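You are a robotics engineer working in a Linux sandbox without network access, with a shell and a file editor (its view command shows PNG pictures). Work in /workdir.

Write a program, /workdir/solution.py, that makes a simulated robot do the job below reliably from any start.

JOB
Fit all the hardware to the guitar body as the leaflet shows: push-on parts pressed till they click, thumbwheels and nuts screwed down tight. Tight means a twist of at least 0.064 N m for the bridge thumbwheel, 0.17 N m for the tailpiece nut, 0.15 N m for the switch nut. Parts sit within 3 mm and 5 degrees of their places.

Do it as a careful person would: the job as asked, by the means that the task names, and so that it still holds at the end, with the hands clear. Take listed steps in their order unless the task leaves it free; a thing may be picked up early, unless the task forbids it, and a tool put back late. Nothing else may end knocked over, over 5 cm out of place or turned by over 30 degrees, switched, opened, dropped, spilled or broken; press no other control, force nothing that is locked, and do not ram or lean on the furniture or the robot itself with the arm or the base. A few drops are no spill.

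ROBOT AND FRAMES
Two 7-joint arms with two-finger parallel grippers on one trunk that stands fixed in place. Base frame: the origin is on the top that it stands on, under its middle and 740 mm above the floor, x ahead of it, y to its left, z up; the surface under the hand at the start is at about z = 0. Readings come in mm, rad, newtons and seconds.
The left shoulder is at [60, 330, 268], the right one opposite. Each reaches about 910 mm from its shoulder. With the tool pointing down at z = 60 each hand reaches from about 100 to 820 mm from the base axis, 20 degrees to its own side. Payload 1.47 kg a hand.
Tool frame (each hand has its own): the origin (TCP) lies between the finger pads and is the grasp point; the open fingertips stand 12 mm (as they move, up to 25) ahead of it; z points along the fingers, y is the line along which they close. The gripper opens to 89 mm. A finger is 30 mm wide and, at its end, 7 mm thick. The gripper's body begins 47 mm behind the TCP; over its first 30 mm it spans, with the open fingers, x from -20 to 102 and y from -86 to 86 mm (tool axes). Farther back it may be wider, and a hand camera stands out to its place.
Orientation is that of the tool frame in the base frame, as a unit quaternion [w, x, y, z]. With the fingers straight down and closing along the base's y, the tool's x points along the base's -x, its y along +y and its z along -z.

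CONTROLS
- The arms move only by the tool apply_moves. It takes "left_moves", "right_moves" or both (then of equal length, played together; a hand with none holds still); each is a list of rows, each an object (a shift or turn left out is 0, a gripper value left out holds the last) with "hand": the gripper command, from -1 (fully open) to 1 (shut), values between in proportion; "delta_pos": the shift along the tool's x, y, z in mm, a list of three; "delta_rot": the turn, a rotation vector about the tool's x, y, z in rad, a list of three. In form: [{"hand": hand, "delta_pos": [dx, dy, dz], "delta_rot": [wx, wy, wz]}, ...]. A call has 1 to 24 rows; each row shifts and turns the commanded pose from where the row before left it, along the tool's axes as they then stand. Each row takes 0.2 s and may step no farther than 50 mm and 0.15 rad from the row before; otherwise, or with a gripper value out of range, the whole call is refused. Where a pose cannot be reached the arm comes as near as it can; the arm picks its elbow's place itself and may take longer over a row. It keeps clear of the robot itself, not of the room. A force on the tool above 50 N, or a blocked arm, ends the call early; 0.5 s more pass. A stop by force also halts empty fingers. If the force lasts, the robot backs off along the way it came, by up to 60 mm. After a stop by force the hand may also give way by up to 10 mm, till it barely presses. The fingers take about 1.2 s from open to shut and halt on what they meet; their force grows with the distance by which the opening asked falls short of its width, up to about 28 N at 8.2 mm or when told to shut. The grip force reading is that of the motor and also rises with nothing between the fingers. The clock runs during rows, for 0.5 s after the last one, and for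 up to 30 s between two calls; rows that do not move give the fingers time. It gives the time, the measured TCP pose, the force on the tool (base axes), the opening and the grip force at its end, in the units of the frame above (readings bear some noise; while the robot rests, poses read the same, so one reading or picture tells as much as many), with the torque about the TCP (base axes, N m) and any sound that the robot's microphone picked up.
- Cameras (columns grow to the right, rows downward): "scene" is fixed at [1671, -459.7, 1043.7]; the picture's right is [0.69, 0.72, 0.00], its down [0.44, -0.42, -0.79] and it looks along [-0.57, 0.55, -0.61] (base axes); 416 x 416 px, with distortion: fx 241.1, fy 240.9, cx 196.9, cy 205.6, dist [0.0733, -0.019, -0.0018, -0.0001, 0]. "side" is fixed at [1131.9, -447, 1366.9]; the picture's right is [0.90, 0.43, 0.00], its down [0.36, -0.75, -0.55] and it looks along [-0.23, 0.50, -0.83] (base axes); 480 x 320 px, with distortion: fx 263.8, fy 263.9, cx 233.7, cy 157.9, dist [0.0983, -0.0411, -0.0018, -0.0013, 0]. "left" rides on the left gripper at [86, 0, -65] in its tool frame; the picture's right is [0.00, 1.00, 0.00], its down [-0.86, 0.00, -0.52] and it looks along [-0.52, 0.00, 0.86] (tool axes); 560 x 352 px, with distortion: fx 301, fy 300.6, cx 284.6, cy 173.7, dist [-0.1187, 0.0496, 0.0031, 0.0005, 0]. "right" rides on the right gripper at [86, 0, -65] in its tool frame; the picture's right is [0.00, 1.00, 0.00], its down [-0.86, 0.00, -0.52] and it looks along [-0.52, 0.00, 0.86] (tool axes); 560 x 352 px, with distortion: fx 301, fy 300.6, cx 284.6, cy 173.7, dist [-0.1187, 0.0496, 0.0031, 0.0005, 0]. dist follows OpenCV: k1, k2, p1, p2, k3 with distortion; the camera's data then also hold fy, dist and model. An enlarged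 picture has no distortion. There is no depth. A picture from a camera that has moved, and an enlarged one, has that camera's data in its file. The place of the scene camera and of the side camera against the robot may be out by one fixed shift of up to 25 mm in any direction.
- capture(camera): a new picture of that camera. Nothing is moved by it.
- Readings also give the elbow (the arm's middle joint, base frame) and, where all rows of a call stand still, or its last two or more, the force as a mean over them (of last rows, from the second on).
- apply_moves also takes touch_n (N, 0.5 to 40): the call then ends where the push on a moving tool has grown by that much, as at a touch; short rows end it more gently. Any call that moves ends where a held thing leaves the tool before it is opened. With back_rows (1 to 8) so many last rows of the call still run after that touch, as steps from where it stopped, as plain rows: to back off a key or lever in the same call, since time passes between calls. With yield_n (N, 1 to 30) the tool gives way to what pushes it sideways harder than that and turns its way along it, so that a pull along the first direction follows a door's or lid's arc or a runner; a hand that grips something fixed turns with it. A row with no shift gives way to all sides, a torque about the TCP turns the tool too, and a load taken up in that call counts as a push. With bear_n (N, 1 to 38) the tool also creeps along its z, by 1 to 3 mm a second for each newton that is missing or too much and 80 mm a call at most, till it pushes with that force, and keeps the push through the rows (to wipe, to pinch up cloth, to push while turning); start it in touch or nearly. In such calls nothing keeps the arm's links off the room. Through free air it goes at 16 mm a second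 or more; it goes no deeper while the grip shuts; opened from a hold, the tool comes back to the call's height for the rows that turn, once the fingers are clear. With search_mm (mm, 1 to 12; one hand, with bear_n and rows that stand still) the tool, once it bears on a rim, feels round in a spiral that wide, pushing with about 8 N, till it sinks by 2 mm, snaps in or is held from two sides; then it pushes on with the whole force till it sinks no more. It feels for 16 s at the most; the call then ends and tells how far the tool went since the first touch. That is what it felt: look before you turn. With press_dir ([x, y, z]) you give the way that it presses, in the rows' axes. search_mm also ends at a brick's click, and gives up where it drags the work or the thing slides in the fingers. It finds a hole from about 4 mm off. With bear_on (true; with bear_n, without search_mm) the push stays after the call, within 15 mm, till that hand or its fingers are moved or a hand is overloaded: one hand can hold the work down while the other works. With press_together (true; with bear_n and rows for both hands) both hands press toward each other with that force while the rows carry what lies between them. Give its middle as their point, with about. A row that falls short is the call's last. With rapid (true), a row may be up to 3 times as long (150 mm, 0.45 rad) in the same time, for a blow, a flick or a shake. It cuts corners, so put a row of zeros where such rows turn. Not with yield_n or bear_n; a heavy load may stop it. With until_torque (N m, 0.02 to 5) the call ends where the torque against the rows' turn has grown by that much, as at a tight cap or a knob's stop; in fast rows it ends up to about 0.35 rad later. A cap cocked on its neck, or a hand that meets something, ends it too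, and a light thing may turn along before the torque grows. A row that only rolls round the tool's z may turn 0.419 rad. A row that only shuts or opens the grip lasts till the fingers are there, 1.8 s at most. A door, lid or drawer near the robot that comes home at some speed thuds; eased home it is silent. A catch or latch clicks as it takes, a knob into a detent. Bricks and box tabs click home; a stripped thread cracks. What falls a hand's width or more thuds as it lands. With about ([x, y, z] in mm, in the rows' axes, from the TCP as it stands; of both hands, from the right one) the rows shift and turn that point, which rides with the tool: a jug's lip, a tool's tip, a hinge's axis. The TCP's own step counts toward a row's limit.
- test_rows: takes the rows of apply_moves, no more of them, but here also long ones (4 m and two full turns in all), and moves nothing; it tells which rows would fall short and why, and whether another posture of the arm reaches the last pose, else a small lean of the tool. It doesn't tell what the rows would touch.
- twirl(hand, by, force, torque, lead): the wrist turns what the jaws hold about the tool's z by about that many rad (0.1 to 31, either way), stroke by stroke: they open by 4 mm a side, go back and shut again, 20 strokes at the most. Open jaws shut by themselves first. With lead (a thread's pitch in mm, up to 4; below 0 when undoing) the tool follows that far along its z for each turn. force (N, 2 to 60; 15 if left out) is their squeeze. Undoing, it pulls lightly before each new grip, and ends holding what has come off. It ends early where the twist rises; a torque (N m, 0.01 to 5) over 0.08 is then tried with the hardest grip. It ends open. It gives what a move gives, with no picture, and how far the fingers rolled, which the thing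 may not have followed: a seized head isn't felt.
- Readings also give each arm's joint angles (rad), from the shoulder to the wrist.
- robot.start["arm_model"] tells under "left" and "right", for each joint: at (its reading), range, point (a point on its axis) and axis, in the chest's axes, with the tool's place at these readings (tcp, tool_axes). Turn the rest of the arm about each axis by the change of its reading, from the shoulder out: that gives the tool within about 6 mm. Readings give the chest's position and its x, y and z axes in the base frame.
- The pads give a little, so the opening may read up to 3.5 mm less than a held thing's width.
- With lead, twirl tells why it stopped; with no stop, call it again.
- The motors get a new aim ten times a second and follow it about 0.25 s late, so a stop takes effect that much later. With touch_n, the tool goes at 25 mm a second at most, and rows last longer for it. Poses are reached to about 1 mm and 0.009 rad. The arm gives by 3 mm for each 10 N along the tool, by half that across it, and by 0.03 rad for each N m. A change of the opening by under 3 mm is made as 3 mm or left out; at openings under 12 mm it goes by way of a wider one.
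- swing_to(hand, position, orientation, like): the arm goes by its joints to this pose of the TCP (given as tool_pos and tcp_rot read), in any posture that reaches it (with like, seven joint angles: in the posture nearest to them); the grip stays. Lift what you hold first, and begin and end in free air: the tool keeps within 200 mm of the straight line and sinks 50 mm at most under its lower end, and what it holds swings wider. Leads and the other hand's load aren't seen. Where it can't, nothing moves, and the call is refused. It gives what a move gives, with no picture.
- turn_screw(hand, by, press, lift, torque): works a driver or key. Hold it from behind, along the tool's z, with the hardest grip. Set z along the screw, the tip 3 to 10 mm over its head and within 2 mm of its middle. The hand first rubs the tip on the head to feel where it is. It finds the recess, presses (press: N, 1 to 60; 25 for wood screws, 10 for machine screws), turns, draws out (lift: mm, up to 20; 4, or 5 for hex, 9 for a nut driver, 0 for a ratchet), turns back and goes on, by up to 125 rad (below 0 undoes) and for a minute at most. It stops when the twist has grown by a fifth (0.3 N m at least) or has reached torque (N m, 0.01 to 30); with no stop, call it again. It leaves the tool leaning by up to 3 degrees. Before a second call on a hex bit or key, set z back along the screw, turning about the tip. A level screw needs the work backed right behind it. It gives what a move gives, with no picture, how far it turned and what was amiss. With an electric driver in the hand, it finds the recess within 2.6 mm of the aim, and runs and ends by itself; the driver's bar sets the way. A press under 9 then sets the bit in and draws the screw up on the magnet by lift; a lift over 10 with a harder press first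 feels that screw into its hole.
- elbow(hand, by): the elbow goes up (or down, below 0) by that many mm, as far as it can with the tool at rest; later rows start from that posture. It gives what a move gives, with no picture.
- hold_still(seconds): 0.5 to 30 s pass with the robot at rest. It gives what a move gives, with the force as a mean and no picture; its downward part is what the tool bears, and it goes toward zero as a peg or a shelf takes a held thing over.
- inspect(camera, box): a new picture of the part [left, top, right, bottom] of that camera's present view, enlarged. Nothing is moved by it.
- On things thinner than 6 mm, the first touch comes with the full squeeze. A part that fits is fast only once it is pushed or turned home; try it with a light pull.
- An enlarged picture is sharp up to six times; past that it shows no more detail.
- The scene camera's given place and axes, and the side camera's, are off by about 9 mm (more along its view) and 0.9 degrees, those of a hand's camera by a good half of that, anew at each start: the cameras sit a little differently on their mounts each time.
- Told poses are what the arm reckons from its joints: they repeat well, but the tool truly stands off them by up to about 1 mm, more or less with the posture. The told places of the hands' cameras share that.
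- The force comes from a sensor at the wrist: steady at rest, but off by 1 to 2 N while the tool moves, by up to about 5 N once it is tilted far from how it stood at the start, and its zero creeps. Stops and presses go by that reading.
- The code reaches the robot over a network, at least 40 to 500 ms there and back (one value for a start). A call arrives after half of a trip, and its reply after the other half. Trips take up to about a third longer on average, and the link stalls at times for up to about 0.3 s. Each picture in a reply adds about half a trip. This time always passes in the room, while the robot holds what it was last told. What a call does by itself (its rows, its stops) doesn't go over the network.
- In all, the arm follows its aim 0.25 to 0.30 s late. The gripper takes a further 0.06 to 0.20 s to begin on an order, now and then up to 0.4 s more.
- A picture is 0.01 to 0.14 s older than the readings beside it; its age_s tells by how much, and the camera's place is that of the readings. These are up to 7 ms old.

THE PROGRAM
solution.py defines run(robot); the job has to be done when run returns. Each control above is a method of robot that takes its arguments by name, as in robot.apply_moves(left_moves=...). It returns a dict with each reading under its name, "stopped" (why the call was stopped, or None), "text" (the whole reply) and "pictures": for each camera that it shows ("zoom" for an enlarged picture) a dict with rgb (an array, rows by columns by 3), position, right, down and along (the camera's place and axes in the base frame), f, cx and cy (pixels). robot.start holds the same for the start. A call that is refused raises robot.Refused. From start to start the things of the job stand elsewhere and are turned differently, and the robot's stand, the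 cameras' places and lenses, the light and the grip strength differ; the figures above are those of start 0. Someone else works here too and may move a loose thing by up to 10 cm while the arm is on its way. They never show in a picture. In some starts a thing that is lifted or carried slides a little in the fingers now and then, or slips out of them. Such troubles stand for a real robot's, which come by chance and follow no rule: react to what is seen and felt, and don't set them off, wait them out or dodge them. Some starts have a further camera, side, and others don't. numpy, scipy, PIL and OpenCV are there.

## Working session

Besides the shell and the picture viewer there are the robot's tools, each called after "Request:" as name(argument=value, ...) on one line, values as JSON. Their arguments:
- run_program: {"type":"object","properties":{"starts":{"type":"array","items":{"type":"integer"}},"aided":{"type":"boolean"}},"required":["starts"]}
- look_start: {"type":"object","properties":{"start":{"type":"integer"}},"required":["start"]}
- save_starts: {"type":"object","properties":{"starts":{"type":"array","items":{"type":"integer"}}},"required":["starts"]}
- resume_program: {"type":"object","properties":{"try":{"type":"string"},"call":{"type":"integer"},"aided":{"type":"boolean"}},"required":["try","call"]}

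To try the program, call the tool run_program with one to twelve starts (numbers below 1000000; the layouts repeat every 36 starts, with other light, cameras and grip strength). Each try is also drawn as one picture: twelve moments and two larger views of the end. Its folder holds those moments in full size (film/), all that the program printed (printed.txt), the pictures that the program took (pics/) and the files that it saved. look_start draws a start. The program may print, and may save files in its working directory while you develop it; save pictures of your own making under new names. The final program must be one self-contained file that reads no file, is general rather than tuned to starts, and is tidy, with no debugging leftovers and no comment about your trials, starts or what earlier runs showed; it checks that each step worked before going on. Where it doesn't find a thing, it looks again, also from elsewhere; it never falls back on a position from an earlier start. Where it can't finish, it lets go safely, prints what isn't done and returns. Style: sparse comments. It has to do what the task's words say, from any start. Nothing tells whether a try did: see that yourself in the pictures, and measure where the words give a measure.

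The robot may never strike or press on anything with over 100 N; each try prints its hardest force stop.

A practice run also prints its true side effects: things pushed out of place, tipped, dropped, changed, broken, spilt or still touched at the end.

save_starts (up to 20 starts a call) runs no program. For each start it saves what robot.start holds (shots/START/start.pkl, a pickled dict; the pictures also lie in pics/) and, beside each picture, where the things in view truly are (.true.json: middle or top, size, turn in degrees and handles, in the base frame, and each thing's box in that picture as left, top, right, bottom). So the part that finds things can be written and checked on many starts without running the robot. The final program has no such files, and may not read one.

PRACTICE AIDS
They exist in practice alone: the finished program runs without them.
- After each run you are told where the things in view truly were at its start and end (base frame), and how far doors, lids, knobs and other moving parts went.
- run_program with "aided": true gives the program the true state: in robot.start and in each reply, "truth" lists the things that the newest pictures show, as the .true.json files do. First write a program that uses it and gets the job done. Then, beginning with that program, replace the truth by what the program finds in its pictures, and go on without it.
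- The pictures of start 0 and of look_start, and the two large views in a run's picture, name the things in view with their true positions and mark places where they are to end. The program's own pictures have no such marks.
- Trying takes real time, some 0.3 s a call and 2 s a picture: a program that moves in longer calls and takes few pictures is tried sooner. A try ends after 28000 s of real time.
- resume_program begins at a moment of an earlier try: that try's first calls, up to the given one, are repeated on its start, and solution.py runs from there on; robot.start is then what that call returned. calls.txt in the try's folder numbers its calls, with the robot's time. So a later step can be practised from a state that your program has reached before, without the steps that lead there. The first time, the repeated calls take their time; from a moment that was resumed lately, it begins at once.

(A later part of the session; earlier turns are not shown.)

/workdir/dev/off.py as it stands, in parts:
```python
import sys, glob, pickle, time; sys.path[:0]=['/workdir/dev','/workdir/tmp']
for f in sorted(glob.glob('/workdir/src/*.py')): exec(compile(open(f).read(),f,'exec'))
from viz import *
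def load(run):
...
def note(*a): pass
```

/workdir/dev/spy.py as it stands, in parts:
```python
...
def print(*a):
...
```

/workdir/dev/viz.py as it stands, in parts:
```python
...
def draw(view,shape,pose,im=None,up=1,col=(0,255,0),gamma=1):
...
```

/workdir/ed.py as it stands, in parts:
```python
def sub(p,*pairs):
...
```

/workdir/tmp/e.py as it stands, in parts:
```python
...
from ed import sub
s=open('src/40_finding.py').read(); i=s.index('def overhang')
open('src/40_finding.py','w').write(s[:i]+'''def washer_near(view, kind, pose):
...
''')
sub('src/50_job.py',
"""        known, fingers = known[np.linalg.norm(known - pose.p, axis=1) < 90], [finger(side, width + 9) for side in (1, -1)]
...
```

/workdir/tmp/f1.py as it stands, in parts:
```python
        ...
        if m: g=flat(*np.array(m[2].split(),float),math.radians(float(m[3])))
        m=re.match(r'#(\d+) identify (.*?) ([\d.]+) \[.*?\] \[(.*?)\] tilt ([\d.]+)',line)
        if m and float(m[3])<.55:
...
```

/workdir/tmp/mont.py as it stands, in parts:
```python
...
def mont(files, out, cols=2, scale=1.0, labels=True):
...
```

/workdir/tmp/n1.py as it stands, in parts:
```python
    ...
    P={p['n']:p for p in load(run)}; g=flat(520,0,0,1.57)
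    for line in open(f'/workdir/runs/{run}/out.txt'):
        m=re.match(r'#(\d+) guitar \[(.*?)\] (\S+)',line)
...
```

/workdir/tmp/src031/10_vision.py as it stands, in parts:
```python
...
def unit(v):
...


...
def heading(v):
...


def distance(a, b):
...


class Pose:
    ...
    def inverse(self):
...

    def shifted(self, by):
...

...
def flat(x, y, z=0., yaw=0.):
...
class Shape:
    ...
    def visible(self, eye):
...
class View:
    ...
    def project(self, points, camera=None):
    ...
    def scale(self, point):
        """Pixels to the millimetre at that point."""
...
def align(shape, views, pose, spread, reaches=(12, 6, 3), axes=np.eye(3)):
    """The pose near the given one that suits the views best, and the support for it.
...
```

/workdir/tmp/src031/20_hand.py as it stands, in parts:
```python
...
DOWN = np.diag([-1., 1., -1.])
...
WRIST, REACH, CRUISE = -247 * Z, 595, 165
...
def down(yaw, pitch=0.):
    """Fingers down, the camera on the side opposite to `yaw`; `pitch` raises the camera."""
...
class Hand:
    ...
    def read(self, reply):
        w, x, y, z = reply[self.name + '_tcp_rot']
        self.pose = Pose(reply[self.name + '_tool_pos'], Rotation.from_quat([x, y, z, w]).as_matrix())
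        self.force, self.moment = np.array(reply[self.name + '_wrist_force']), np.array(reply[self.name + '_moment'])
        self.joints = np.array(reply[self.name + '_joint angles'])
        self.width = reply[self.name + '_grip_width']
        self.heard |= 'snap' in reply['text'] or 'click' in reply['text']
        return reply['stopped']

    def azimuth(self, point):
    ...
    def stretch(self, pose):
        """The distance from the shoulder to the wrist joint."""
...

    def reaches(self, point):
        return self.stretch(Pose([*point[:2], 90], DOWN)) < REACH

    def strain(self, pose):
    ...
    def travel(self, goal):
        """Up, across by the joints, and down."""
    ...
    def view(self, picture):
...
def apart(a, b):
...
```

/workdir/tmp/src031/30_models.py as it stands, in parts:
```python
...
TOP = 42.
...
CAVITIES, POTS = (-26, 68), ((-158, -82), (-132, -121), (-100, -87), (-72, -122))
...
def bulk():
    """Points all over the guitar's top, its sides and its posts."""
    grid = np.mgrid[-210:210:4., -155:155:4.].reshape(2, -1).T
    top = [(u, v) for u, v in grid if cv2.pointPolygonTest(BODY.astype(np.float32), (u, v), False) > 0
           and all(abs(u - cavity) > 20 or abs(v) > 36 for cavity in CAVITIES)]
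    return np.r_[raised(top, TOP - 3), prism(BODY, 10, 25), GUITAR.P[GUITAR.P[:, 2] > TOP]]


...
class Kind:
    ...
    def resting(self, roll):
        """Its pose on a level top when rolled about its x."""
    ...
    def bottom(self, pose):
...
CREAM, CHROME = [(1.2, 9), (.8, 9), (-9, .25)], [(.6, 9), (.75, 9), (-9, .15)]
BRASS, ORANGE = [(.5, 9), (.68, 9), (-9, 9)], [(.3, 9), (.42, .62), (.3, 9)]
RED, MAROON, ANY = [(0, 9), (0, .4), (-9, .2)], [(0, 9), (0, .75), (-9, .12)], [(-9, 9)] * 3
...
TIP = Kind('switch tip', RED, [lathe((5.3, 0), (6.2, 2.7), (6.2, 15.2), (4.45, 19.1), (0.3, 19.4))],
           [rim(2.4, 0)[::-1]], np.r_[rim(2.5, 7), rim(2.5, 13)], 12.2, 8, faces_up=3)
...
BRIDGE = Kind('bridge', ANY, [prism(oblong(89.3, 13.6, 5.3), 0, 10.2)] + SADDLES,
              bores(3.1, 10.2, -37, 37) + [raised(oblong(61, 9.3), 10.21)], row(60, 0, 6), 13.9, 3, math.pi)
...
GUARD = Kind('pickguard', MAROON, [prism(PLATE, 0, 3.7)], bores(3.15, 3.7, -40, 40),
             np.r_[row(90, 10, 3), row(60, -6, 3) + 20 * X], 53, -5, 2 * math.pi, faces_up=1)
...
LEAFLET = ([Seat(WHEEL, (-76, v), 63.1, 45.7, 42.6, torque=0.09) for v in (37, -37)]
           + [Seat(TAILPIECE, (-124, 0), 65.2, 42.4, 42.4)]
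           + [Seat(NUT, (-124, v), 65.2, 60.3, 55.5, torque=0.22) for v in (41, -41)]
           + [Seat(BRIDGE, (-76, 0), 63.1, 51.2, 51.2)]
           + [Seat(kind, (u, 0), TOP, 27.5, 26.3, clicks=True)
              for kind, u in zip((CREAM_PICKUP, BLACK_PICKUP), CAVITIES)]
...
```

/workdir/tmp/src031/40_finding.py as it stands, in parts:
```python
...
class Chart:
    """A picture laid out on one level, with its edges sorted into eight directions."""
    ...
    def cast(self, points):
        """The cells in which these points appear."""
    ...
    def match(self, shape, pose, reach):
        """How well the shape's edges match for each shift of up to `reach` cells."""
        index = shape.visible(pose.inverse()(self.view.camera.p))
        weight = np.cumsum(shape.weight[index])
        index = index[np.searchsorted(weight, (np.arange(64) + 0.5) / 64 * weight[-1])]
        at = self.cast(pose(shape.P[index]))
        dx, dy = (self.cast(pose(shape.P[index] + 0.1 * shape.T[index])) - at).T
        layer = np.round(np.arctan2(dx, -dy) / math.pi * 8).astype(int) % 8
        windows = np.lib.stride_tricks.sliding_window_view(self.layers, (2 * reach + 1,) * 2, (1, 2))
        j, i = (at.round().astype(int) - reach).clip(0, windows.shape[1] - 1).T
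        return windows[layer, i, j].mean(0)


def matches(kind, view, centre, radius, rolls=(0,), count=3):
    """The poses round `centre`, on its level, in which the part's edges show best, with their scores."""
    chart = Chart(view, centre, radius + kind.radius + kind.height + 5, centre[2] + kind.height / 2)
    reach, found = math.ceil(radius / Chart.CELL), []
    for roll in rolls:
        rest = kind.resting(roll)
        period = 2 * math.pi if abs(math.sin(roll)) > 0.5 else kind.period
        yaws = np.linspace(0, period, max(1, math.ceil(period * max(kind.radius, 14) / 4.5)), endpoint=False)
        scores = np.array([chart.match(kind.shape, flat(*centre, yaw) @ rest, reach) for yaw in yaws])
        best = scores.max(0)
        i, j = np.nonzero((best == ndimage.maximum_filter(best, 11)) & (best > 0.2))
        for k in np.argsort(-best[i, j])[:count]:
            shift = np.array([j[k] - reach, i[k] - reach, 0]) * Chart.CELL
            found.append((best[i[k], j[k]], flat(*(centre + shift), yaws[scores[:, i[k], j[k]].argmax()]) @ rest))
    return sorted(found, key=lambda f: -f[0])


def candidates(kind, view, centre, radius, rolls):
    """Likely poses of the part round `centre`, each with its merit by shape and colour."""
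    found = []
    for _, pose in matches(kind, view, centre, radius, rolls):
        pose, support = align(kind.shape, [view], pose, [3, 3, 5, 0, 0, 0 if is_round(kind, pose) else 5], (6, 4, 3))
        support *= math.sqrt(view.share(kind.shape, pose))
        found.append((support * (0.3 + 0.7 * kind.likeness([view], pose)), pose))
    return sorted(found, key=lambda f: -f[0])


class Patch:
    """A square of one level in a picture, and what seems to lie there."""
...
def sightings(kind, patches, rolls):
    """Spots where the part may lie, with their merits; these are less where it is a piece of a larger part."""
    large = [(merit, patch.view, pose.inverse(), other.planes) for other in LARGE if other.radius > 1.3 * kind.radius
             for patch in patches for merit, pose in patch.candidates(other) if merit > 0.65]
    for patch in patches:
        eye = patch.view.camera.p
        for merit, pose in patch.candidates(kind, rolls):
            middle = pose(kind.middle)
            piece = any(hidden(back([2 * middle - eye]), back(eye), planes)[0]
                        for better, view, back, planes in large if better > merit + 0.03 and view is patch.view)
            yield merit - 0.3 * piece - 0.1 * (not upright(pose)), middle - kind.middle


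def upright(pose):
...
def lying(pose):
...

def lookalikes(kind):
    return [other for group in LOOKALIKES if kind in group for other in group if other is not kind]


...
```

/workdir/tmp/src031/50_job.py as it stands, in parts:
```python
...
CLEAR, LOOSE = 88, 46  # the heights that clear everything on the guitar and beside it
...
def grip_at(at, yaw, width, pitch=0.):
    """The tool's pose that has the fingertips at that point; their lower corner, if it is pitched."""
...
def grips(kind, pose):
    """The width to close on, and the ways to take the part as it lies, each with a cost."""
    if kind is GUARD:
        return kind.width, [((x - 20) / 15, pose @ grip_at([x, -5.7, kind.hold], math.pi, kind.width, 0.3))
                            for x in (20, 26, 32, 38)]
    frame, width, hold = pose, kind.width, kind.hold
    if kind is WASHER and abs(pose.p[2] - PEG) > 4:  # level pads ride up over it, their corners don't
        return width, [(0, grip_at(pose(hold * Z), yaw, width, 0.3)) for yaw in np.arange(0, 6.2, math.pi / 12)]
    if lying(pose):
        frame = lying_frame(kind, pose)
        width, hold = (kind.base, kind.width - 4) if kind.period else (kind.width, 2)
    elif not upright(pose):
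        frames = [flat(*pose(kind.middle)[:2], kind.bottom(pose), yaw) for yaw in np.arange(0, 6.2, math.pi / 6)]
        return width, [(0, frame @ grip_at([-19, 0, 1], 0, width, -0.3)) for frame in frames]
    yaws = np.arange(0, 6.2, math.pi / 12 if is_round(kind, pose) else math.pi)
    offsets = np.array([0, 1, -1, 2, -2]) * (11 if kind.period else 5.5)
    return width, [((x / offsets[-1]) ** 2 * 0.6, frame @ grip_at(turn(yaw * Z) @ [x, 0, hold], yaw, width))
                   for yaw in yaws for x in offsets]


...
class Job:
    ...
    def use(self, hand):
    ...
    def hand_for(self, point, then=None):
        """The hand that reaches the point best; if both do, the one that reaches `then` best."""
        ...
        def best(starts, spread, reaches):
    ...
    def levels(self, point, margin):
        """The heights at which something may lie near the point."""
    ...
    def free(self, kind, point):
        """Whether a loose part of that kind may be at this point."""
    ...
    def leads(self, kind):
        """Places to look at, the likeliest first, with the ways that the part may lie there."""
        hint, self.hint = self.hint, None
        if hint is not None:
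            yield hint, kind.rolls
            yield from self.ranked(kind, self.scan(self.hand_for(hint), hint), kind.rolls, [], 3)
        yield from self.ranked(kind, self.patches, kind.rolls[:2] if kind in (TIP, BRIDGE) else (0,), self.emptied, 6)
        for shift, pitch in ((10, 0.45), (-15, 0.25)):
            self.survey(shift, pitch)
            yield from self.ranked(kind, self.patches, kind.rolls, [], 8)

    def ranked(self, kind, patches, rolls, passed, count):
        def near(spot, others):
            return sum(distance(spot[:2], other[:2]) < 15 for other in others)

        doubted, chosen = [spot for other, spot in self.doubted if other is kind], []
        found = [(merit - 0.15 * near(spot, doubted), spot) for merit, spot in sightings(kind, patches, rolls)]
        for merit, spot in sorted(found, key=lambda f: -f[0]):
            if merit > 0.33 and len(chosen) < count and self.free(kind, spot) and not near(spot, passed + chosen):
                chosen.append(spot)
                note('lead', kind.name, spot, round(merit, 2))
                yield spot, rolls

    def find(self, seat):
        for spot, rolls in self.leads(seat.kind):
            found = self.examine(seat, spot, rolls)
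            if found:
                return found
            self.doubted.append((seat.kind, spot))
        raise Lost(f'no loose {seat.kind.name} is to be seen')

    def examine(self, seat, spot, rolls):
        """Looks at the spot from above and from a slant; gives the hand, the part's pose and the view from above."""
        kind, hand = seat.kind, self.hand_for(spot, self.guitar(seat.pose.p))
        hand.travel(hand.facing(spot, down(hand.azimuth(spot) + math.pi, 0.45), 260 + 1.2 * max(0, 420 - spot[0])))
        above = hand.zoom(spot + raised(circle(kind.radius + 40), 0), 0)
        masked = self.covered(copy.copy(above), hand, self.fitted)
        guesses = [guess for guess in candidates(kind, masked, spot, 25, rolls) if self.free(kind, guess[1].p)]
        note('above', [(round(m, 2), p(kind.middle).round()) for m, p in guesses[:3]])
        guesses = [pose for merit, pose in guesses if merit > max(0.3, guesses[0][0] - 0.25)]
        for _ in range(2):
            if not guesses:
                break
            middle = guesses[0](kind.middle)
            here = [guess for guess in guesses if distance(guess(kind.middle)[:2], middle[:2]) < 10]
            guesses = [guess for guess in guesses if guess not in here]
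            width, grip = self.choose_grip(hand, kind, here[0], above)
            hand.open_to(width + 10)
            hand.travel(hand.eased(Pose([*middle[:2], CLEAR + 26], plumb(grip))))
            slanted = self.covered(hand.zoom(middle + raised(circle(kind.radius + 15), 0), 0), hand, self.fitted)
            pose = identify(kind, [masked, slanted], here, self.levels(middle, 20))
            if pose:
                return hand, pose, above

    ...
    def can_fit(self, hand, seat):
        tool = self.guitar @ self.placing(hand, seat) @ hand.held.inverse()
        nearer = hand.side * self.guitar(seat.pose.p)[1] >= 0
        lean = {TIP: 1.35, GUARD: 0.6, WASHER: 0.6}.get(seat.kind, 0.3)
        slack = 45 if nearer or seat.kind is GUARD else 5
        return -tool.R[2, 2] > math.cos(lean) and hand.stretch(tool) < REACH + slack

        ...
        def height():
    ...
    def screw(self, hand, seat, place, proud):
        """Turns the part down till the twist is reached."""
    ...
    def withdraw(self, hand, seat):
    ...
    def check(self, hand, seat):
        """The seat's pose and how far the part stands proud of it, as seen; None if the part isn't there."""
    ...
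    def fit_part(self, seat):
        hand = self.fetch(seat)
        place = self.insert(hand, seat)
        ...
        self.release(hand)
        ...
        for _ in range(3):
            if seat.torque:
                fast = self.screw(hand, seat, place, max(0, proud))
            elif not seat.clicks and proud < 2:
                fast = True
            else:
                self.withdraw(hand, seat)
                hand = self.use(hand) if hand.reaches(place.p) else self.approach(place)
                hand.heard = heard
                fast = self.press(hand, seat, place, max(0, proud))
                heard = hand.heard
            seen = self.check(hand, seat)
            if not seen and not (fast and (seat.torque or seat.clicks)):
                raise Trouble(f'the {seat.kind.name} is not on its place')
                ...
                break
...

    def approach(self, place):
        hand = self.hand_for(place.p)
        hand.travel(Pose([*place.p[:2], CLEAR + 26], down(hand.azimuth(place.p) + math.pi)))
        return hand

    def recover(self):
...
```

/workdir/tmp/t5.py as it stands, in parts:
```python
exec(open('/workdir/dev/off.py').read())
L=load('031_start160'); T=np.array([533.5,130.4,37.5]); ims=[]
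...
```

View /workdir/tmp/a.png

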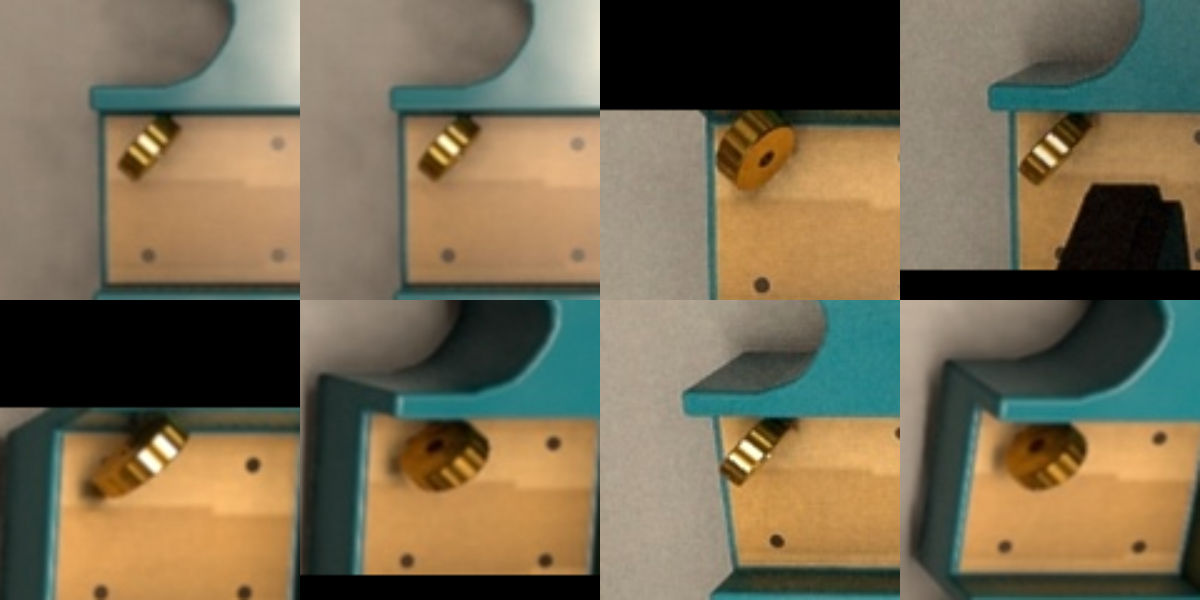

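```bash
cd /workdir && export OMP_NUM_THREADS=1 && cat ed.py 2>/dev/null | head -20; cat > tmp/e1.py <<'E'
import sys; sys.path[:0]=['/workdir','/workdir/dev','/workdir/tmp']
from ed import sub
sub('src/40_finding.py',
'''        """How well the shape's edges match for each shift of up to `reach` cells."""''',
'''        """How well the shape's edges match, lengthwise and crosswise, for each shift of up to `reach` cells."""''',
'''        return windows[layer, i, j].mean(0)
''','''        tangents = unit(np.c_[dx, dy])
        shares = (np.linalg.eigh(tangents.T @ tangents)[1].T @ tangents.T) ** 2
        shares /= shares.sum(1, keepdims=True)
        return np.sqrt(np.tensordot(shares.astype(np.float32), windows[layer, i, j], 1).clip(0).prod(0))
''',
'''def candidates(kind, view, centre, radius, rolls):
    """Likely poses of the part round `centre`, each with its merit by shape and colour."""
    found = []
    for _, pose in matches(kind, view, centre, radius, rolls):
''','''def candidates(kind, view, centre, radius, rolls, guesses=()):
    """Likely poses of the part round `centre` or at the guesses, each with its merit by shape and colour."""
    found = []
    for pose in matches(kind, view, centre, radius, rolls) + list(guesses):
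''',
'''    """The poses round `centre`, on its level, in which the part's edges show best, with their scores."""''',
'''    """The poses round `centre`, on its level, in which the part's edges show best."""''',
'''            found.append((best[i[k], j[k]], flat(*(centre + shift), yaws[scores[:, i[k], j[k]].argmax()]) @ rest))
    return sorted(found, key=lambda f: -f[0])
''','''            found.append(flat(*(centre + shift), yaws[scores[:, i[k], j[k]].argmax()]) @ rest)
    return found
''',
'''    """Spots where the part may lie, with their merits; these are less where it is a piece of a larger part."""''',
'''    """Merit, pose and eye of each sighting; the merit is less where it is a piece of a larger part."""''',
'''            yield merit - 0.3 * piece - 0.1 * (not upright(pose)), middle - kind.middle
''','''            yield merit - 0.3 * piece - 0.1 * (not upright(pose)), pose, eye


def slid(kind, pose, eye, level):
    """The pose, moved along the line of sight till the part rests on that level."""
    ray = pose(kind.middle) - eye
    return pose.shifted(ray * (level - kind.bottom(pose)) / ray[2])
''')
sub('src/30_models.py','BRASS, ORANGE = [(.5, 9), (.68, 9), (-9, 9)]','BRASS, ORANGE = [(.5, 9), (.68, 1.4), (-9, 9)]',
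'''           and all(abs(u - cavity) > 20 or abs(v) > 36 for cavity in CAVITIES)]''',
'''           and all(abs(u - cavity) > 20 or abs(v) > 36 for cavity in CAVITIES) and (u < 105 or abs(v) > 28)]''')
sub('src/20_hand.py','''    def reaches(self, point):
        return self.stretch(Pose([*point[:2], 90], DOWN)) < REACH
''','''    def reaches(self, point, spare=0):
        return self.stretch(Pose([*point[:2], 90], DOWN)) < REACH - spare
''')
sub('src/50_job.py',
'''        """Places to look at, the likeliest first, with the ways that the part may lie there."""''',
'''        """Places to look at, the likeliest first, with the ways that the part may lie there and guesses at it."""''',
'''            yield hint, kind.rolls
''','''            yield hint, kind.rolls, []
''',
'''        found = [(merit - 0.15 * near(spot, doubted), spot) for merit, spot in sightings(kind, patches, rolls)]
        for merit, spot in sorted(found, key=lambda f: -f[0]):
''','''        found = [(merit - 0.15 * near(pose(kind.middle), doubted), pose, eye)
                 for merit, pose, eye in sightings(kind, patches, rolls)]
        for merit, pose, eye in sorted(found, key=lambda f: -f[0]):
            spot = pose(kind.middle) - kind.middle
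''',
'''                yield spot, rolls
''','''                yield spot, rolls, [slid(kind, pose, eye, level) for level in self.levels(spot, 35)]
''',
'''        for spot, rolls in self.leads(seat.kind):
            found = self.examine(seat, spot, rolls)
''','''        for spot, rolls, guesses in self.leads(seat.kind):
            found = self.examine(seat, spot, rolls, guesses)
''',
'''    def examine(self, seat, spot, rolls):''','''    def examine(self, seat, spot, rolls, guesses):''',
'''        guesses = [guess for guess in candidates(kind, masked, spot, 25, rolls) if self.free(kind, guess[1].p)]
        note('above', [(round(m, 2), p(kind.middle).round()) for m, p in guesses[:3]])
        guesses = [pose for merit, pose in guesses if merit > max(0.3, guesses[0][0] - 0.25)]
''','''        rated = [found for found in candidates(kind, masked, spot, 25, rolls, guesses) if self.free(kind, found[1].p)]
        note('above', [(round(m, 2), p(kind.middle).round()) for m, p in rated[:3]])
        guesses = []
        for merit, pose in rated:
            if merit > max(0.3, rated[0][0] - 0.25) and not any(alike(pose, guess) for guess in guesses):
                guesses.append(pose)
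''',
'''        slack = 45 if nearer or seat.kind is GUARD else 5
''','''        slack = 45 if nearer or seat.kind is GUARD else -10
''',
'''pose @ grip_at([x, -5.7, kind.hold], math.pi, kind.width, 0.3))''','''pose @ grip_at([x, -5.7, kind.hold], math.pi, kind.width, 0.42))''',
'''            if seat.torque:
                fast = self.screw(hand, seat, place, max(0, proud))
            elif not seat.clicks and proud < 2:
                fast = True
            else:
                self.withdraw(hand, seat)
                hand = self.use(hand) if hand.reaches(place.p) else self.approach(place)
                hand.heard = heard
''','''            if seat.torque:
                if not hand.reaches(place.p, 70):  # far across, the upper arm would sink onto the leaflet's stand
                    hand, place = self.change_hands(hand, seat, place)
                fast = self.screw(hand, seat, place, max(0, proud))
            elif not seat.clicks and proud < 2:
                fast = True
            else:
                if not hand.reaches(place.p):
                    hand, place = self.change_hands(hand, seat, place)
                self.withdraw(hand, seat)
                hand.heard = heard
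''',
'''    def approach(self, place):
        hand = self.hand_for(place.p)
        hand.travel(Pose([*place.p[:2], CLEAR + 26], down(hand.azimuth(place.p) + math.pi)))
        return hand
''','''    def change_hands(self, hand, seat, place):
        """Brings the nearer hand over the seat; gives it, and the seat's pose as its arm reckons it."""
        if hand.side * place.p[1] < 0:
            self.withdraw(hand, seat)
            hand = self.hand_for(place.p)
            hand.travel(Pose([*place.p[:2], CLEAR + 26], down(hand.azimuth(place.p) + math.pi)))
            place = (self.check(hand, seat) or [place])[0]
        return hand, place
''')
sub('src/40_finding.py','''def lookalikes(kind):''','''def alike(a, b):
    """Whether two poses that were seen from above differ in little but their height."""
    return apart(Pose(a.p * [1, 1, 0], a.R), Pose(b.p * [1, 1, 0], b.R)) < 15


def lookalikes(kind):''')
E
python3 tmp/e1.py && grep -n "matches(" src/*.py && cat > tmp/t6.py <<'E'
import sys,re,types,glob
src=sys.argv[1]
exec(open('/workdir/dev/off.py').read().replace("'/workdir/src/*.py'",repr(src+'/*.py')))
K={k.name:k for k in [s.kind for s in LEAFLET]}
res=[]
for run in sys.argv[2:]:
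    L=load(run); P={p['n']:p for p in L}; lines=open(f'/workdir/runs/{run}/out.txt').read().split('\n')
    first=next(int(l.split()[0][1:]) for l in lines if re.match(r'#\d+ ==',l))
    scans=[p for p in L if p['n']<=first and 'dist' not in p and p['tool_pos'][2]>200 and abs(p['tool_pos'][1])>250][-20:]
    scans=[p for p in scans if p['f']<900]
    found=[]
    for l in lines:
        m=re.match(r'#(\d+) identify (.*?) ([\d.]+) \[.*?\] \[(.*?)\] tilt',l)
        if m and float(m.group(3))>.7:
            c=np.array(m.group(4).split(),float)
            if c[2]<30 and not any(distance(c,o)<12 for _,o in found): found.append((K[m.group(2)],c))
    g=[l for l in lines if re.match(r'#\d+ guitar \[',l)][0]; m=re.match(r'#\d+ guitar \[(.*?)\] (\S+)',g)
    job=Job.__new__(Job); job.guitar=flat(*np.array(m.group(1).split(),float)[:2],0,math.radians(float(m.group(2)))); job.fitted=[]; job.doubted=[]
    patches=[]
    for p in scans:
        v=view(p); side=np.sign(p['tool_pos'][1])
        ray=v.camera.R@np.r_[(v.size/2-v.c)/v.f,1]; c=v.camera.p-ray*v.camera.p[2]/ray[2]
        centre=min(([x,side*360+y] for x in (410,600) for y in (-105,105)),key=lambda q:distance(q,c[:2]))
        for spot in (np.array(centre)+[x,y] for x in (-55,55) for y in (-105,0,105)):
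            lv=job.levels([*spot,0],50); patches+=[Patch(v,np.r_[spot,z]) for z in (8,TOP) if z in lv]
    out=[]
    for kind in K.values():
        leads=[x[0] for x in job.ranked(kind,patches,kind.rolls[:2] if kind in (TIP,BRIDGE) else (0,),[],6)]
        ranks=[next((i for i,s in enumerate(leads) if distance(s[:2],c[:2])<20),9) for k,c in found if k is kind]
        out.append(kind.name.replace('switch ','')[:7]+':'+''.join(map(str,sorted(ranks))))
    print(run[4:],len(scans),' '.join(out),flush=True)
E
R="$(ls runs | grep 031_ | grep -v 160)"; (python3 tmp/t6.py /workdir/tmp/src031 $R > tmp/o1 2>&1 & python3 tmp/t6.py /workdir/src $R > tmp/o2 2>&1; wait); cat tmp/o1; echo; cat tmp/o2
```

```text
def sub(p,*pairs):
    s=open('/workdir/'+p).read()
    for a,b in zip(pairs[::2],pairs[1::2]):
        assert s.count(a)==1,(s.count(a),a)
        s=s.replace(a,b)
    open('/workdir/'+p,'w').write(s)
src/40_finding.py:110:def matches(kind, view, centre, radius, rolls=(0,), count=3):
src/40_finding.py:130:    for pose in matches(kind, view, centre, radius, rolls) + list(guesses):
start150 8 thumbwh:01 tailpie:0 tailpie:139 bridge:0 cream p:0 black p:0 pickup :01 pickgua:0 washer:0 nut:0 tip:0 black k:01 orange :01
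start151 8 thumbwh:01 tailpie:0 tailpie: bridge:0 cream p:0 black p:0 pickup :01 pickgua:0 washer:0 nut:0 tip:0 black k:0 orange :01
start154 8 thumbwh:01 tailpie:0 tailpie:09 bridge:0 cream p:0 black p:0 pickup :01 pickgua:0 washer:0 nut:0 tip:0 black k:01 orange :01
start155 8 thumbwh:01 tailpie:0 tailpie:13 bridge:0 cream p:0 black p:0 pickup :01 pickgua:0 washer:0 nut:0 tip:0 black k:01 orange :01
start156 8 thumbwh:019 tailpie:0 tailpie: bridge:0 cream p:1 black p:1 pickup :01 pickgua:0 washer:0 nut:0 tip:0 black k:01 orange :01
start159 8 thumbwh:01 tailpie:0 tailpie:059 bridge:0 cream p:0 black p:0 pickup :01 pickgua:0 washer:0 nut:0 tip:0 black k:01 orange :01
start161 8 thumbwh:01 tailpie:0 tailpie:1 bridge:0 cream p:0 black p:0 pickup :01 pickgua:0 washer:0 nut:0 tip:0 black k:01 orange :01
start163 8 thumbwh:01 tailpie:0 tailpie: bridge:0 cream p:0 black p:0 pickup :01 pickgua:0 washer:0 nut:0 tip:0 black k:0 orange :01
start164 8 thumbwh:01 tailpie:0 tailpie:9 bridge: cream p:0 black p:0 pickup :01 pickgua:0 washer:0 nut:0 tip:0 black k:01 orange :019
start168 8 thumbwh:019 tailpie:0 tailpie: bridge:0 cream p:0 black p:0 pickup :01 pickgua:0 washer:0 nut:0 tip:00 black k:01 orange :01
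start169 8 thumbwh:01 tailpie:0 tailpie:2 bridge:0 cream p:0 black p:0 pickup :01 pickgua:0 washer:0 nut:0 tip:0 black k:01 orange :01

start150 8 thumbwh:01 tailpie:0 tailpie:139 bridge:0 cream p:0 black p:0 pickup :01 pickgua:0 washer:0 nut:0 tip:0 black k:01 orange :01
start151 8 thumbwh:01 tailpie:0 tailpie: bridge:0 cream p:0 black p:0 pickup :01 pickgua:0 washer:0 nut:0 tip:0 black k:0 orange :01
start154 8 thumbwh:01 tailpie:0 tailpie:09 bridge:0 cream p:0 black p:0 pickup :01 pickgua:0 washer:0 nut:0 tip:0 black k:01 orange :01
start155 8 thumbwh:01 tailpie:0 tailpie:13 bridge:0 cream p:0 black p:0 pickup :01 pickgua:0 washer:0 nut:0 tip:0 black k:01 orange :01
start156 8 thumbwh:019 tailpie:0 tailpie: bridge:0 cream p:1 black p:0 pickup :01 pickgua:0 washer:0 nut:0 tip:0 black k:01 orange :01
start159 8 thumbwh:01 tailpie:0 tailpie:059 bridge:0 cream p:0 black p:0 pickup :01 pickgua:0 washer:0 nut:0 tip:0 black k:01 orange :01
start161 8 thumbwh:01 tailpie:0 tailpie:1 bridge:0 cream p:0 black p:0 pickup :01 pickgua:0 washer:0 nut:0 tip:0 black k:01 orange :01
start163 8 thumbwh:01 tailpie:0 tailpie: bridge:0 cream p:0 black p:0 pickup :01 pickgua:0 washer:0 nut:0 tip:0 black k:0 orange :01
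start164 8 thumbwh:01 tailpie:0 tailpie:9 bridge: cream p:0 black p:0 pickup :01 pickgua:0 washer:0 nut:0 tip:0 black k:01 orange :019
start168 8 thumbwh:019 tailpie:0 tailpie: bridge:0 cream p:0 black p:0 pickup :01 pickgua:0 washer:0 nut:0 tip:00 black k:01 orange :01
start169 8 thumbwh:01 tailpie:0 tailpie:2 bridge:0 cream p:0 black p:0 pickup :01 pickgua:0 washer:0 nut:0 tip:0 black k:01 orange :01
```

```bash
cd /workdir && export OMP_NUM_THREADS=1 && for r in runs/031_* runs/027_*; do echo -n "${r#runs/0}: "; grep "identify tailpiece nut" $r/out.txt | sed 's/.*nut \([0-9.]*\) \[\([^]]*\)\].*/\1 \2/' | awk '{m=0; for(i=2;i<=NF;i++) if($i>m) m=$i; printf "%s/%s ", $1, m}'; echo; done; cat > tmp/t7.py <<'E'
exec(open('/workdir/dev/off.py').read())
L=load('031_start160'); T=np.array([533.5,130.4,37.5]); P={p['n']:p for p in L}
for n in (113,114,203,206,216,219,310,322):
    v=view(P[n]); out=[]
    for z in (8,42):
        e=v.camera.p; c=e+(T-e)*(z+11-e[2])/(T-e)[2]; c[2]=z
        C=candidates(WHEEL,v,c+[20,15,0],58,WHEEL.rolls)
        out.append([(i,round(float(m),2)) for i,(m,q) in enumerate(C) if distance(q(WHEEL.middle)[:2],c[:2])<8])
        if out[-1]: lead=C[out[-1][0][0]][1]
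    a=view(P[128]); spot=lead(WHEEL.middle)-WHEEL.middle if any(out) else None
    print(n,out,spot is not None and [(round(m,2),q(WHEEL.middle).round()) for m,q in candidates(WHEEL,a,spot,25,WHEEL.rolls,[slid(WHEEL,lead,e,z) for z in BENCH_LEVELS+GUITAR_LEVELS])[:3]])
E
python3 tmp/t7.py
```

```text
31_start150: 0.45/0.86 0.71/0.51 0.8/0.58 0.72/0.49 0.71/0.56 0.8/0.55 
31_start151: 0.48/0.86 0.7/0.53 0.7/0.49 
31_start154: 0.79/0.57 0.46/0.44 0.42/0.48 0.51/0.93 0.35/0.87 0.79/0.5 0.83/0.58 
31_start155: 0.47/0.86 0.73/0.55 0.72/0.46 0.81/0.55 
31_start156: 0.6/0.52 0.65/0.53 
31_start159: 0.75/0.51 0.75/0.5 0.47/0.9 0.78/0.46 0.82/0.55 
31_start160: 
31_start161: 0.46/0.89 0.77/0.51 0.82/0.58 0.7/0.52 0.82/0.58 
31_start163: 0.46/0.91 0.45/0.46 0.35/0.47 0.7/0.48 0.67/0.56 
31_start164: 0.5/0.88 0.69/0.47 0.48/0.88 0.25/0.29 0.48/0.46 0.43/0.5 0.5/0.85 0.72/0.48 
31_start168: 0.47/0.78 0.67/0.49 0.7/0.46 0.85/0.59 
31_start169: 0.49/0.89 0.68/0.51 0.68/0.52 0.72/0.55 0.84/0.55 
27_start114: 0.77/0.55 0.81/0.58 0.46/0.91 0.73/0.6 0.81/0.6 
27_start118: 0.45/0.87 0.67/0.51 0.45/0.88 0.33/0.84 0.68/0.44 0.82/0.56 
27_start119: 0.7/0.5 0.49/0.92 0.73/0.45 0.86/0.61 
27_start123: 0.5/0.92 0.76/0.58 0.77/0.49 0.8/0.59 
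27_start125: 0.65/0.53 0.79/0.56 0.73/0.49 0.78/0.57 
27_start126: 0.77/0.58 0.76/0.58 0.82/0.59 
27_start127: 0.72/0.48 0.44/0.86 0.72/0.46 
27_start128: 0.46/0.86 0.66/0.5 0.46/0.87 0.49/0.85 0.65/0.46 
27_start129: 0.45/0.84 0.74/0.52 0.83/0.57 0.45/0.84 0.71/0.48 0.83/0.53 
27_start133: 0.74/0.54 0.46/0.89 0.72/0.54 
27_start134: 0.45/0.85 0.7/0.49 0.44/0.87 0.72/0.46 0.82/0.58 
27_start142: 0.46/0.91 0.71/0.47 0.73/0.46 
113 [[], []] False
114 [[], []] False
203 [[(0, 0.65), (1, 0.54)], [(1, 0.52), (2, 0.51)]] [(0.75, array([533., 131.,  41.])), (0.53, array([531., 142.,  52.])), (0.45, array([506., 141.,  55.]))]
206 [[], [(0, 0.61)]] [(0.51, array([531., 142.,  66.])), (0.45, array([538., 136.,  19.])), (0.38, array([536., 138.,   7.]))]
216 [[], [(0, 0.68)]] [(0.44, array([507., 141.,  61.])), (0.43, array([533., 137.,  41.])), (0.35, array([531., 131.,  31.]))]
219 [[(3, 0.3)], [(3, 0.33)]] [(0.7, array([533., 130.,  43.])), (0.52, array([531., 142.,  52.])), (0.42, array([533., 131.,  23.]))]
310 [[], []] False
322 [[(0, 0.54), (2, 0.32)], [(1, 0.51), (2, 0.4)]] [(0.62, array([532., 131.,  34.])), (0.53, array([531., 142.,  56.])), (0.41, array([533., 138.,  41.]))]
```

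```bash
cd /workdir && export OMP_NUM_THREADS=1 && cat > tmp/t8.py <<'E'
exec(open('/workdir/dev/off.py').read())
L=load('031_start160'); P={p['n']:p for p in L}; ims=[]
for n in (128,113,216):
    v=view(P[n])
    s,q=max(((s,q) for yaw in np.arange(2,3,.1) for q,s in [align(WHEEL.shape,[v],flat(533.5,130.4,26.4,yaw-math.pi/2+math.pi)@WHEEL.resting(math.pi/2),[3,3,1,0,0,5],(12,6,4,3))]),key=lambda f:f[0])
    print(n,s,q(WHEEL.middle),heading(q.R[:,2]))
    ch=Chart(v,q(WHEEL.middle),40,37.5)
    index=WHEEL.shape.visible(q.inverse()(v.camera.p)); at=ch.cast(q(WHEEL.shape.P[index])); d=ch.cast(q(WHEEL.shape.P[index]+.1*WHEEL.shape.T[index]))-at
    layer=np.round(np.arctan2(d[:,0],-d[:,1])/math.pi*8).astype(int)%8; j,i=at.round().astype(int).T
    val=ch.layers[layer,i,j]; print({int(k):(int((layer==k).sum()),round(float(val[layer==k].mean()),2)) for k in set(layer)}, ch.match(WHEEL.shape,q,2).max())
    ims.append(cv2.resize(draw(v,WHEEL.shape,q)[tuple(slice(max(0,int(c-22*v.scale(q.p))),int(c+22*v.scale(q.p))) for c in v.project(q(WHEEL.middle))[::-1])],(400,400)))
    k=np.bincount(layer).argmax(); ims.append(cv2.resize(np.dstack([(128+127*ch.layers[k].clip(-1,1)).astype('uint8')]*3),(400,400),interpolation=0))
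mont(ims,'/workdir/tmp/a.png',4,1)
E
python3 tmp/t8.py
```

```text
128 0.31568416252050313 [534.33 130.32  37.57] 1.9948227724064578
{1: (16, 0.15), 3: (2, -0.01), 4: (6, -0.18), 5: (94, -0.05), 6: (8, -0.04), 7: (2, 0.32)} 0.03392578
113 0.6513022700212945 [537.55 136.58  37.41] 2.433251808656976
{1: (2, 0.34), 2: (18, 0.2), 3: (2, 0.46), 5: (8, -0.11), 6: (78, 0.02), 7: (18, 0.04)} 0.09526007
216 0.6184332014585701 [535.91 134.08  36.87] 2.3190141924591186
{0: (16, -0.01), 1: (10, 0.16), 2: (28, 0.07), 3: (10, -0.09), 4: (8, -0.06), 5: (16, 0.04), 6: (24, -0.03), 7: (16, 0.04)} 0.06132666
```

View /workdir/tmp/a.png

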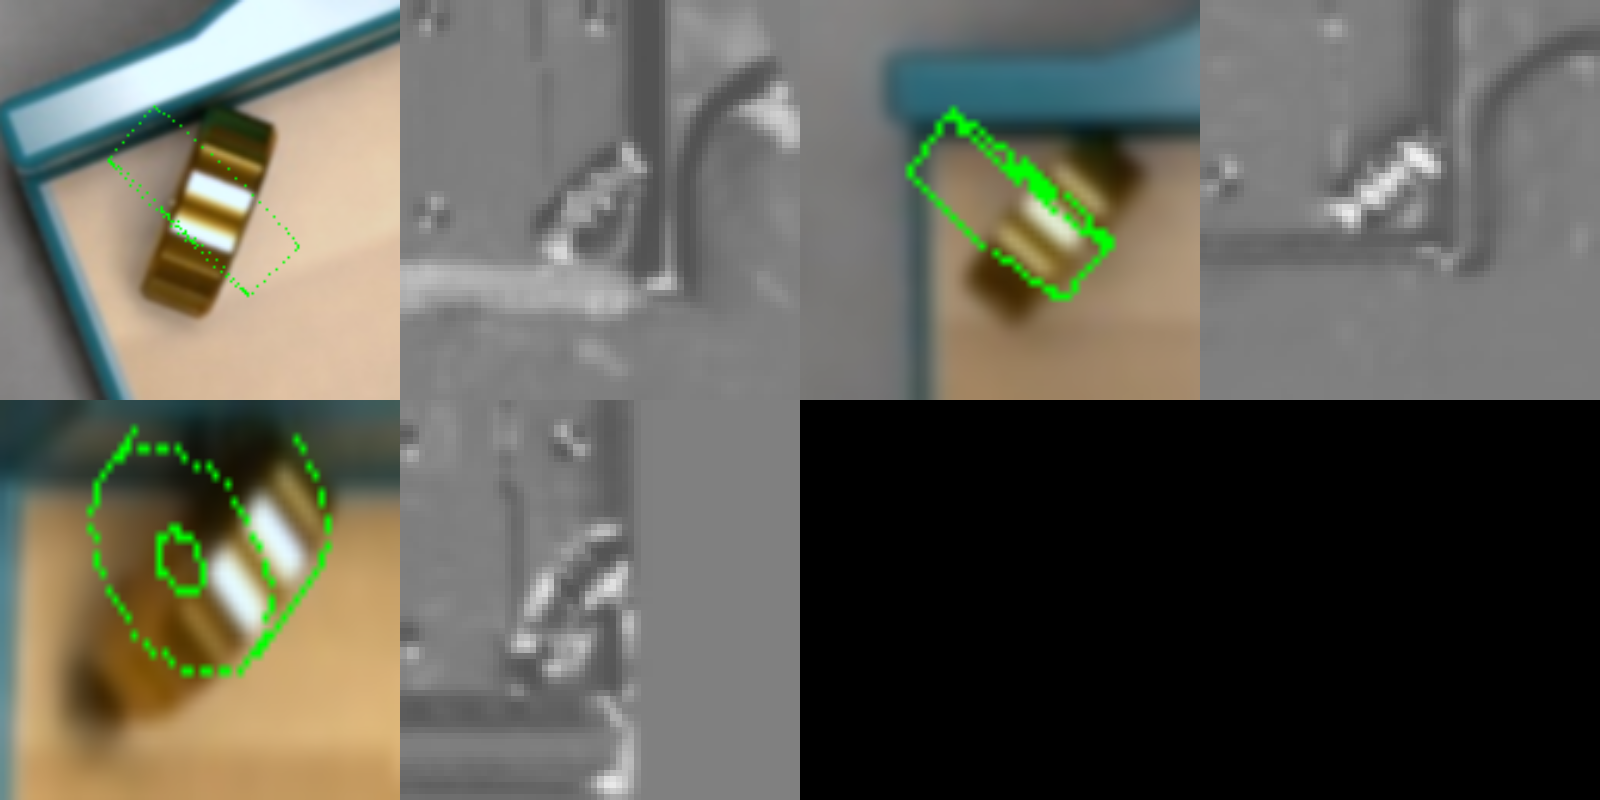

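```bash
cd /workdir && export OMP_NUM_THREADS=1 && sed -i 's/np.arange(2,3,.1)/np.arange(.4,1.3,.1)/; s/(128,113,216)/(128,113,216,219)/' tmp/t8.py && python3 tmp/t8.py
```

```text
128 0.7229233338174306 [533.23 130.4   38.39] 0.8404935993648679
{1: (2, 0.29), 2: (100, 0.22), 3: (6, 0.38), 4: (2, -0.24), 5: (2, 0.46), 6: (16, 0.38)} 0.3137232
113 0.7652932193427788 [535.35 131.48  37.39] 0.8310802734958923
{1: (10, 0.18), 2: (80, 0.21), 3: (14, 0.25), 5: (3, -0.06), 6: (19, 0.17)} 0.20649044
216 0.6223710673164592 [530.59 133.25  36.72] 0.6321524435626154
{1: (56, 0.3), 2: (40, 0.12), 3: (8, -0.04), 5: (8, -0.06), 6: (10, 0.1), 7: (6, 0.09)} 0.20824052
219 0.8328612967947271 [532.82 132.67  37.03] 0.8389038524056447
{0: (12, 0.45), 1: (24, 0.31), 2: (24, 0.32), 3: (16, 0.31), 4: (8, 0.27), 5: (8, 0.3), 6: (24, 0.52), 7: (12, 0.57)} 0.3562401
```

View /workdir/tmp/a.png

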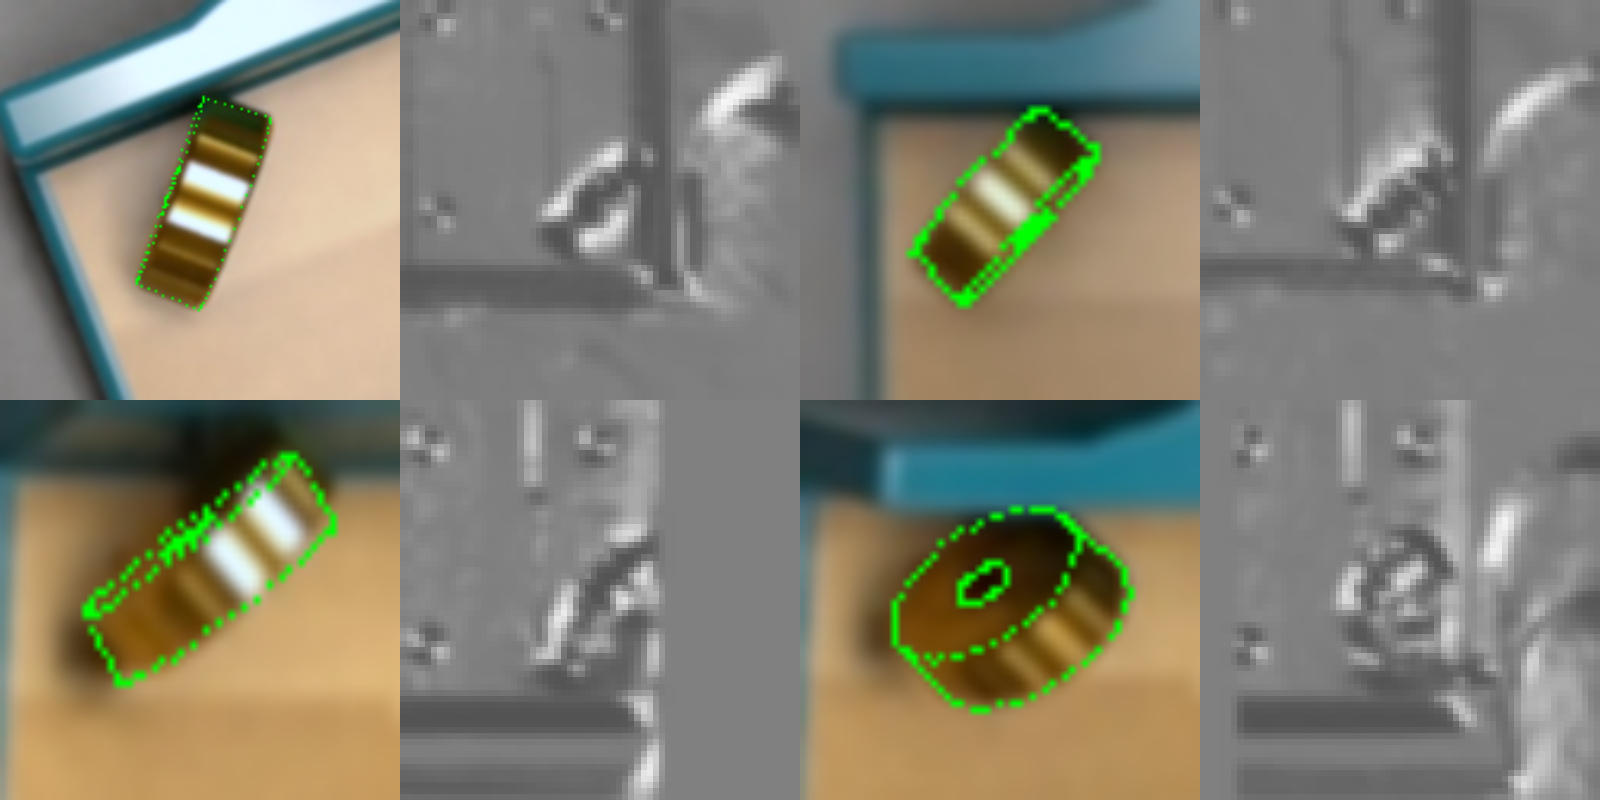

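```bash
cd /workdir && export OMP_NUM_THREADS=1 && python3 - <<'E'
import sys; sys.path[:0]=['/workdir']
from ed import sub
sub('src/40_finding.py','def matches(kind, view, centre, radius, rolls=(0,), count=3):','def matches(kind, view, centre, radius, rolls):',
'''        period = 2 * math.pi if abs(math.sin(roll)) > 0.5 else kind.period
        yaws = np.linspace(0, period, max(1, math.ceil(period * max(kind.radius, 14) / 4.5)), endpoint=False)
''','''        period, least, count = (2 * math.pi, 0.13, 7) if lying(rest) else (kind.period, 0.2, 3)
        yaws = np.linspace(0, period, max(1, math.ceil(period * max(kind.radius, 20) / 4.5)), endpoint=False)
''','(best > 0.2))','(best > least))')
E
time python3 tmp/t7.py; cat > tmp/t9.py <<'E'
exec(open('/workdir/dev/off.py').read())
L=load('031_start160'); P={p['n']:p for p in L}; a=view(P[128])
for z in (7.5,26,42): print([(round(m,2),q(WHEEL.middle).round(),round(heading(q.R[:,2]),2)) for m,q in candidates(WHEEL,a,np.array([536.9,141,z]),25,WHEEL.rolls)[:3]])
E
python3 tmp/t9.py; cat dev/done.py dev/main.py
```

```text
113 [[(0, 0.73)], [(0, 0.67)]] [(0.51, array([531., 142.,  67.])), (0.38, array([539., 136.,  26.])), (0.36, array([540., 134.,  44.]))]
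114 [[(1, 0.64)], [(1, 0.69)]] [(0.52, array([531., 142.,  58.])), (0.45, array([533., 139.,  38.])), (0.38, array([545., 120.,  55.]))]
203 [[(0, 0.66), (1, 0.53)], [(0, 0.56), (2, 0.5)]] [(0.61, array([535., 129.,  39.])), (0.53, array([531., 142.,  55.])), (0.45, array([506., 142.,  55.]))]
206 [[], [(0, 0.61)]] [(0.51, array([531., 142.,  66.])), (0.45, array([538., 136.,  19.])), (0.38, array([545., 119.,  59.]))]
216 [[], [(0, 0.63)]] [(0.64, array([531., 131.,  19.])), (0.41, array([533., 136.,  46.])), (0.4, array([538., 121.,  13.]))]
219 [[(3, 0.57), (6, 0.3)], [(5, 0.33), (6, 0.28)]] [(0.52, array([531., 142.,  52.])), (0.46, array([538., 135.,  53.])), (0.42, array([533., 131.,  23.]))]
310 [[], []] False
322 [[(2, 0.53), (7, 0.32)], [(2, 0.49), (6, 0.4)]] [(0.61, array([532., 131.,  35.])), (0.47, array([532., 142.,  52.])), (0.43, array([533., 138.,  40.]))]
[(0.73, array([534., 128.,  16.]), -2.36), (0.57, array([533., 143.,  15.]), 1.56), (0.44, array([548., 140.,  19.]), -0.07)]
[(0.75, array([533., 131.,  41.]), 0.84), (0.53, array([532., 142.,  41.]), -1.58), (0.47, array([547., 139.,  39.]), -0.02)]
[(0.75, array([533., 131.,  44.]), 0.84), (0.53, array([531., 142.,  54.]), 1.57), (0.43, array([547., 139.,  48.]), -0.06)]

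_Job3 = Job
class Job(_Job3):
    def __init__(s, robot):
        _Job3.__init__(s, robot); s.fitted = list(LEAFLET[:DONE])

import traceback
_Job, _run = Job, run
class Job(_Job):
    def __init__(s, robot):
        _Job.__init__(s, robot); HANDS.update({h.name: h for h in s.hands})
    def work(s, seats):
        _Job.work(s, [seats[i] for i in ONLY] if ONLY else seats)
def run(robot):
    spy = Spy(robot, VERBOSE)
    try: _run(spy)
    except Exception: print(traceback.format_exc())
    finally: dump()
real	0m1.996s
user	0m1.951s
sys	0m0.044s
```

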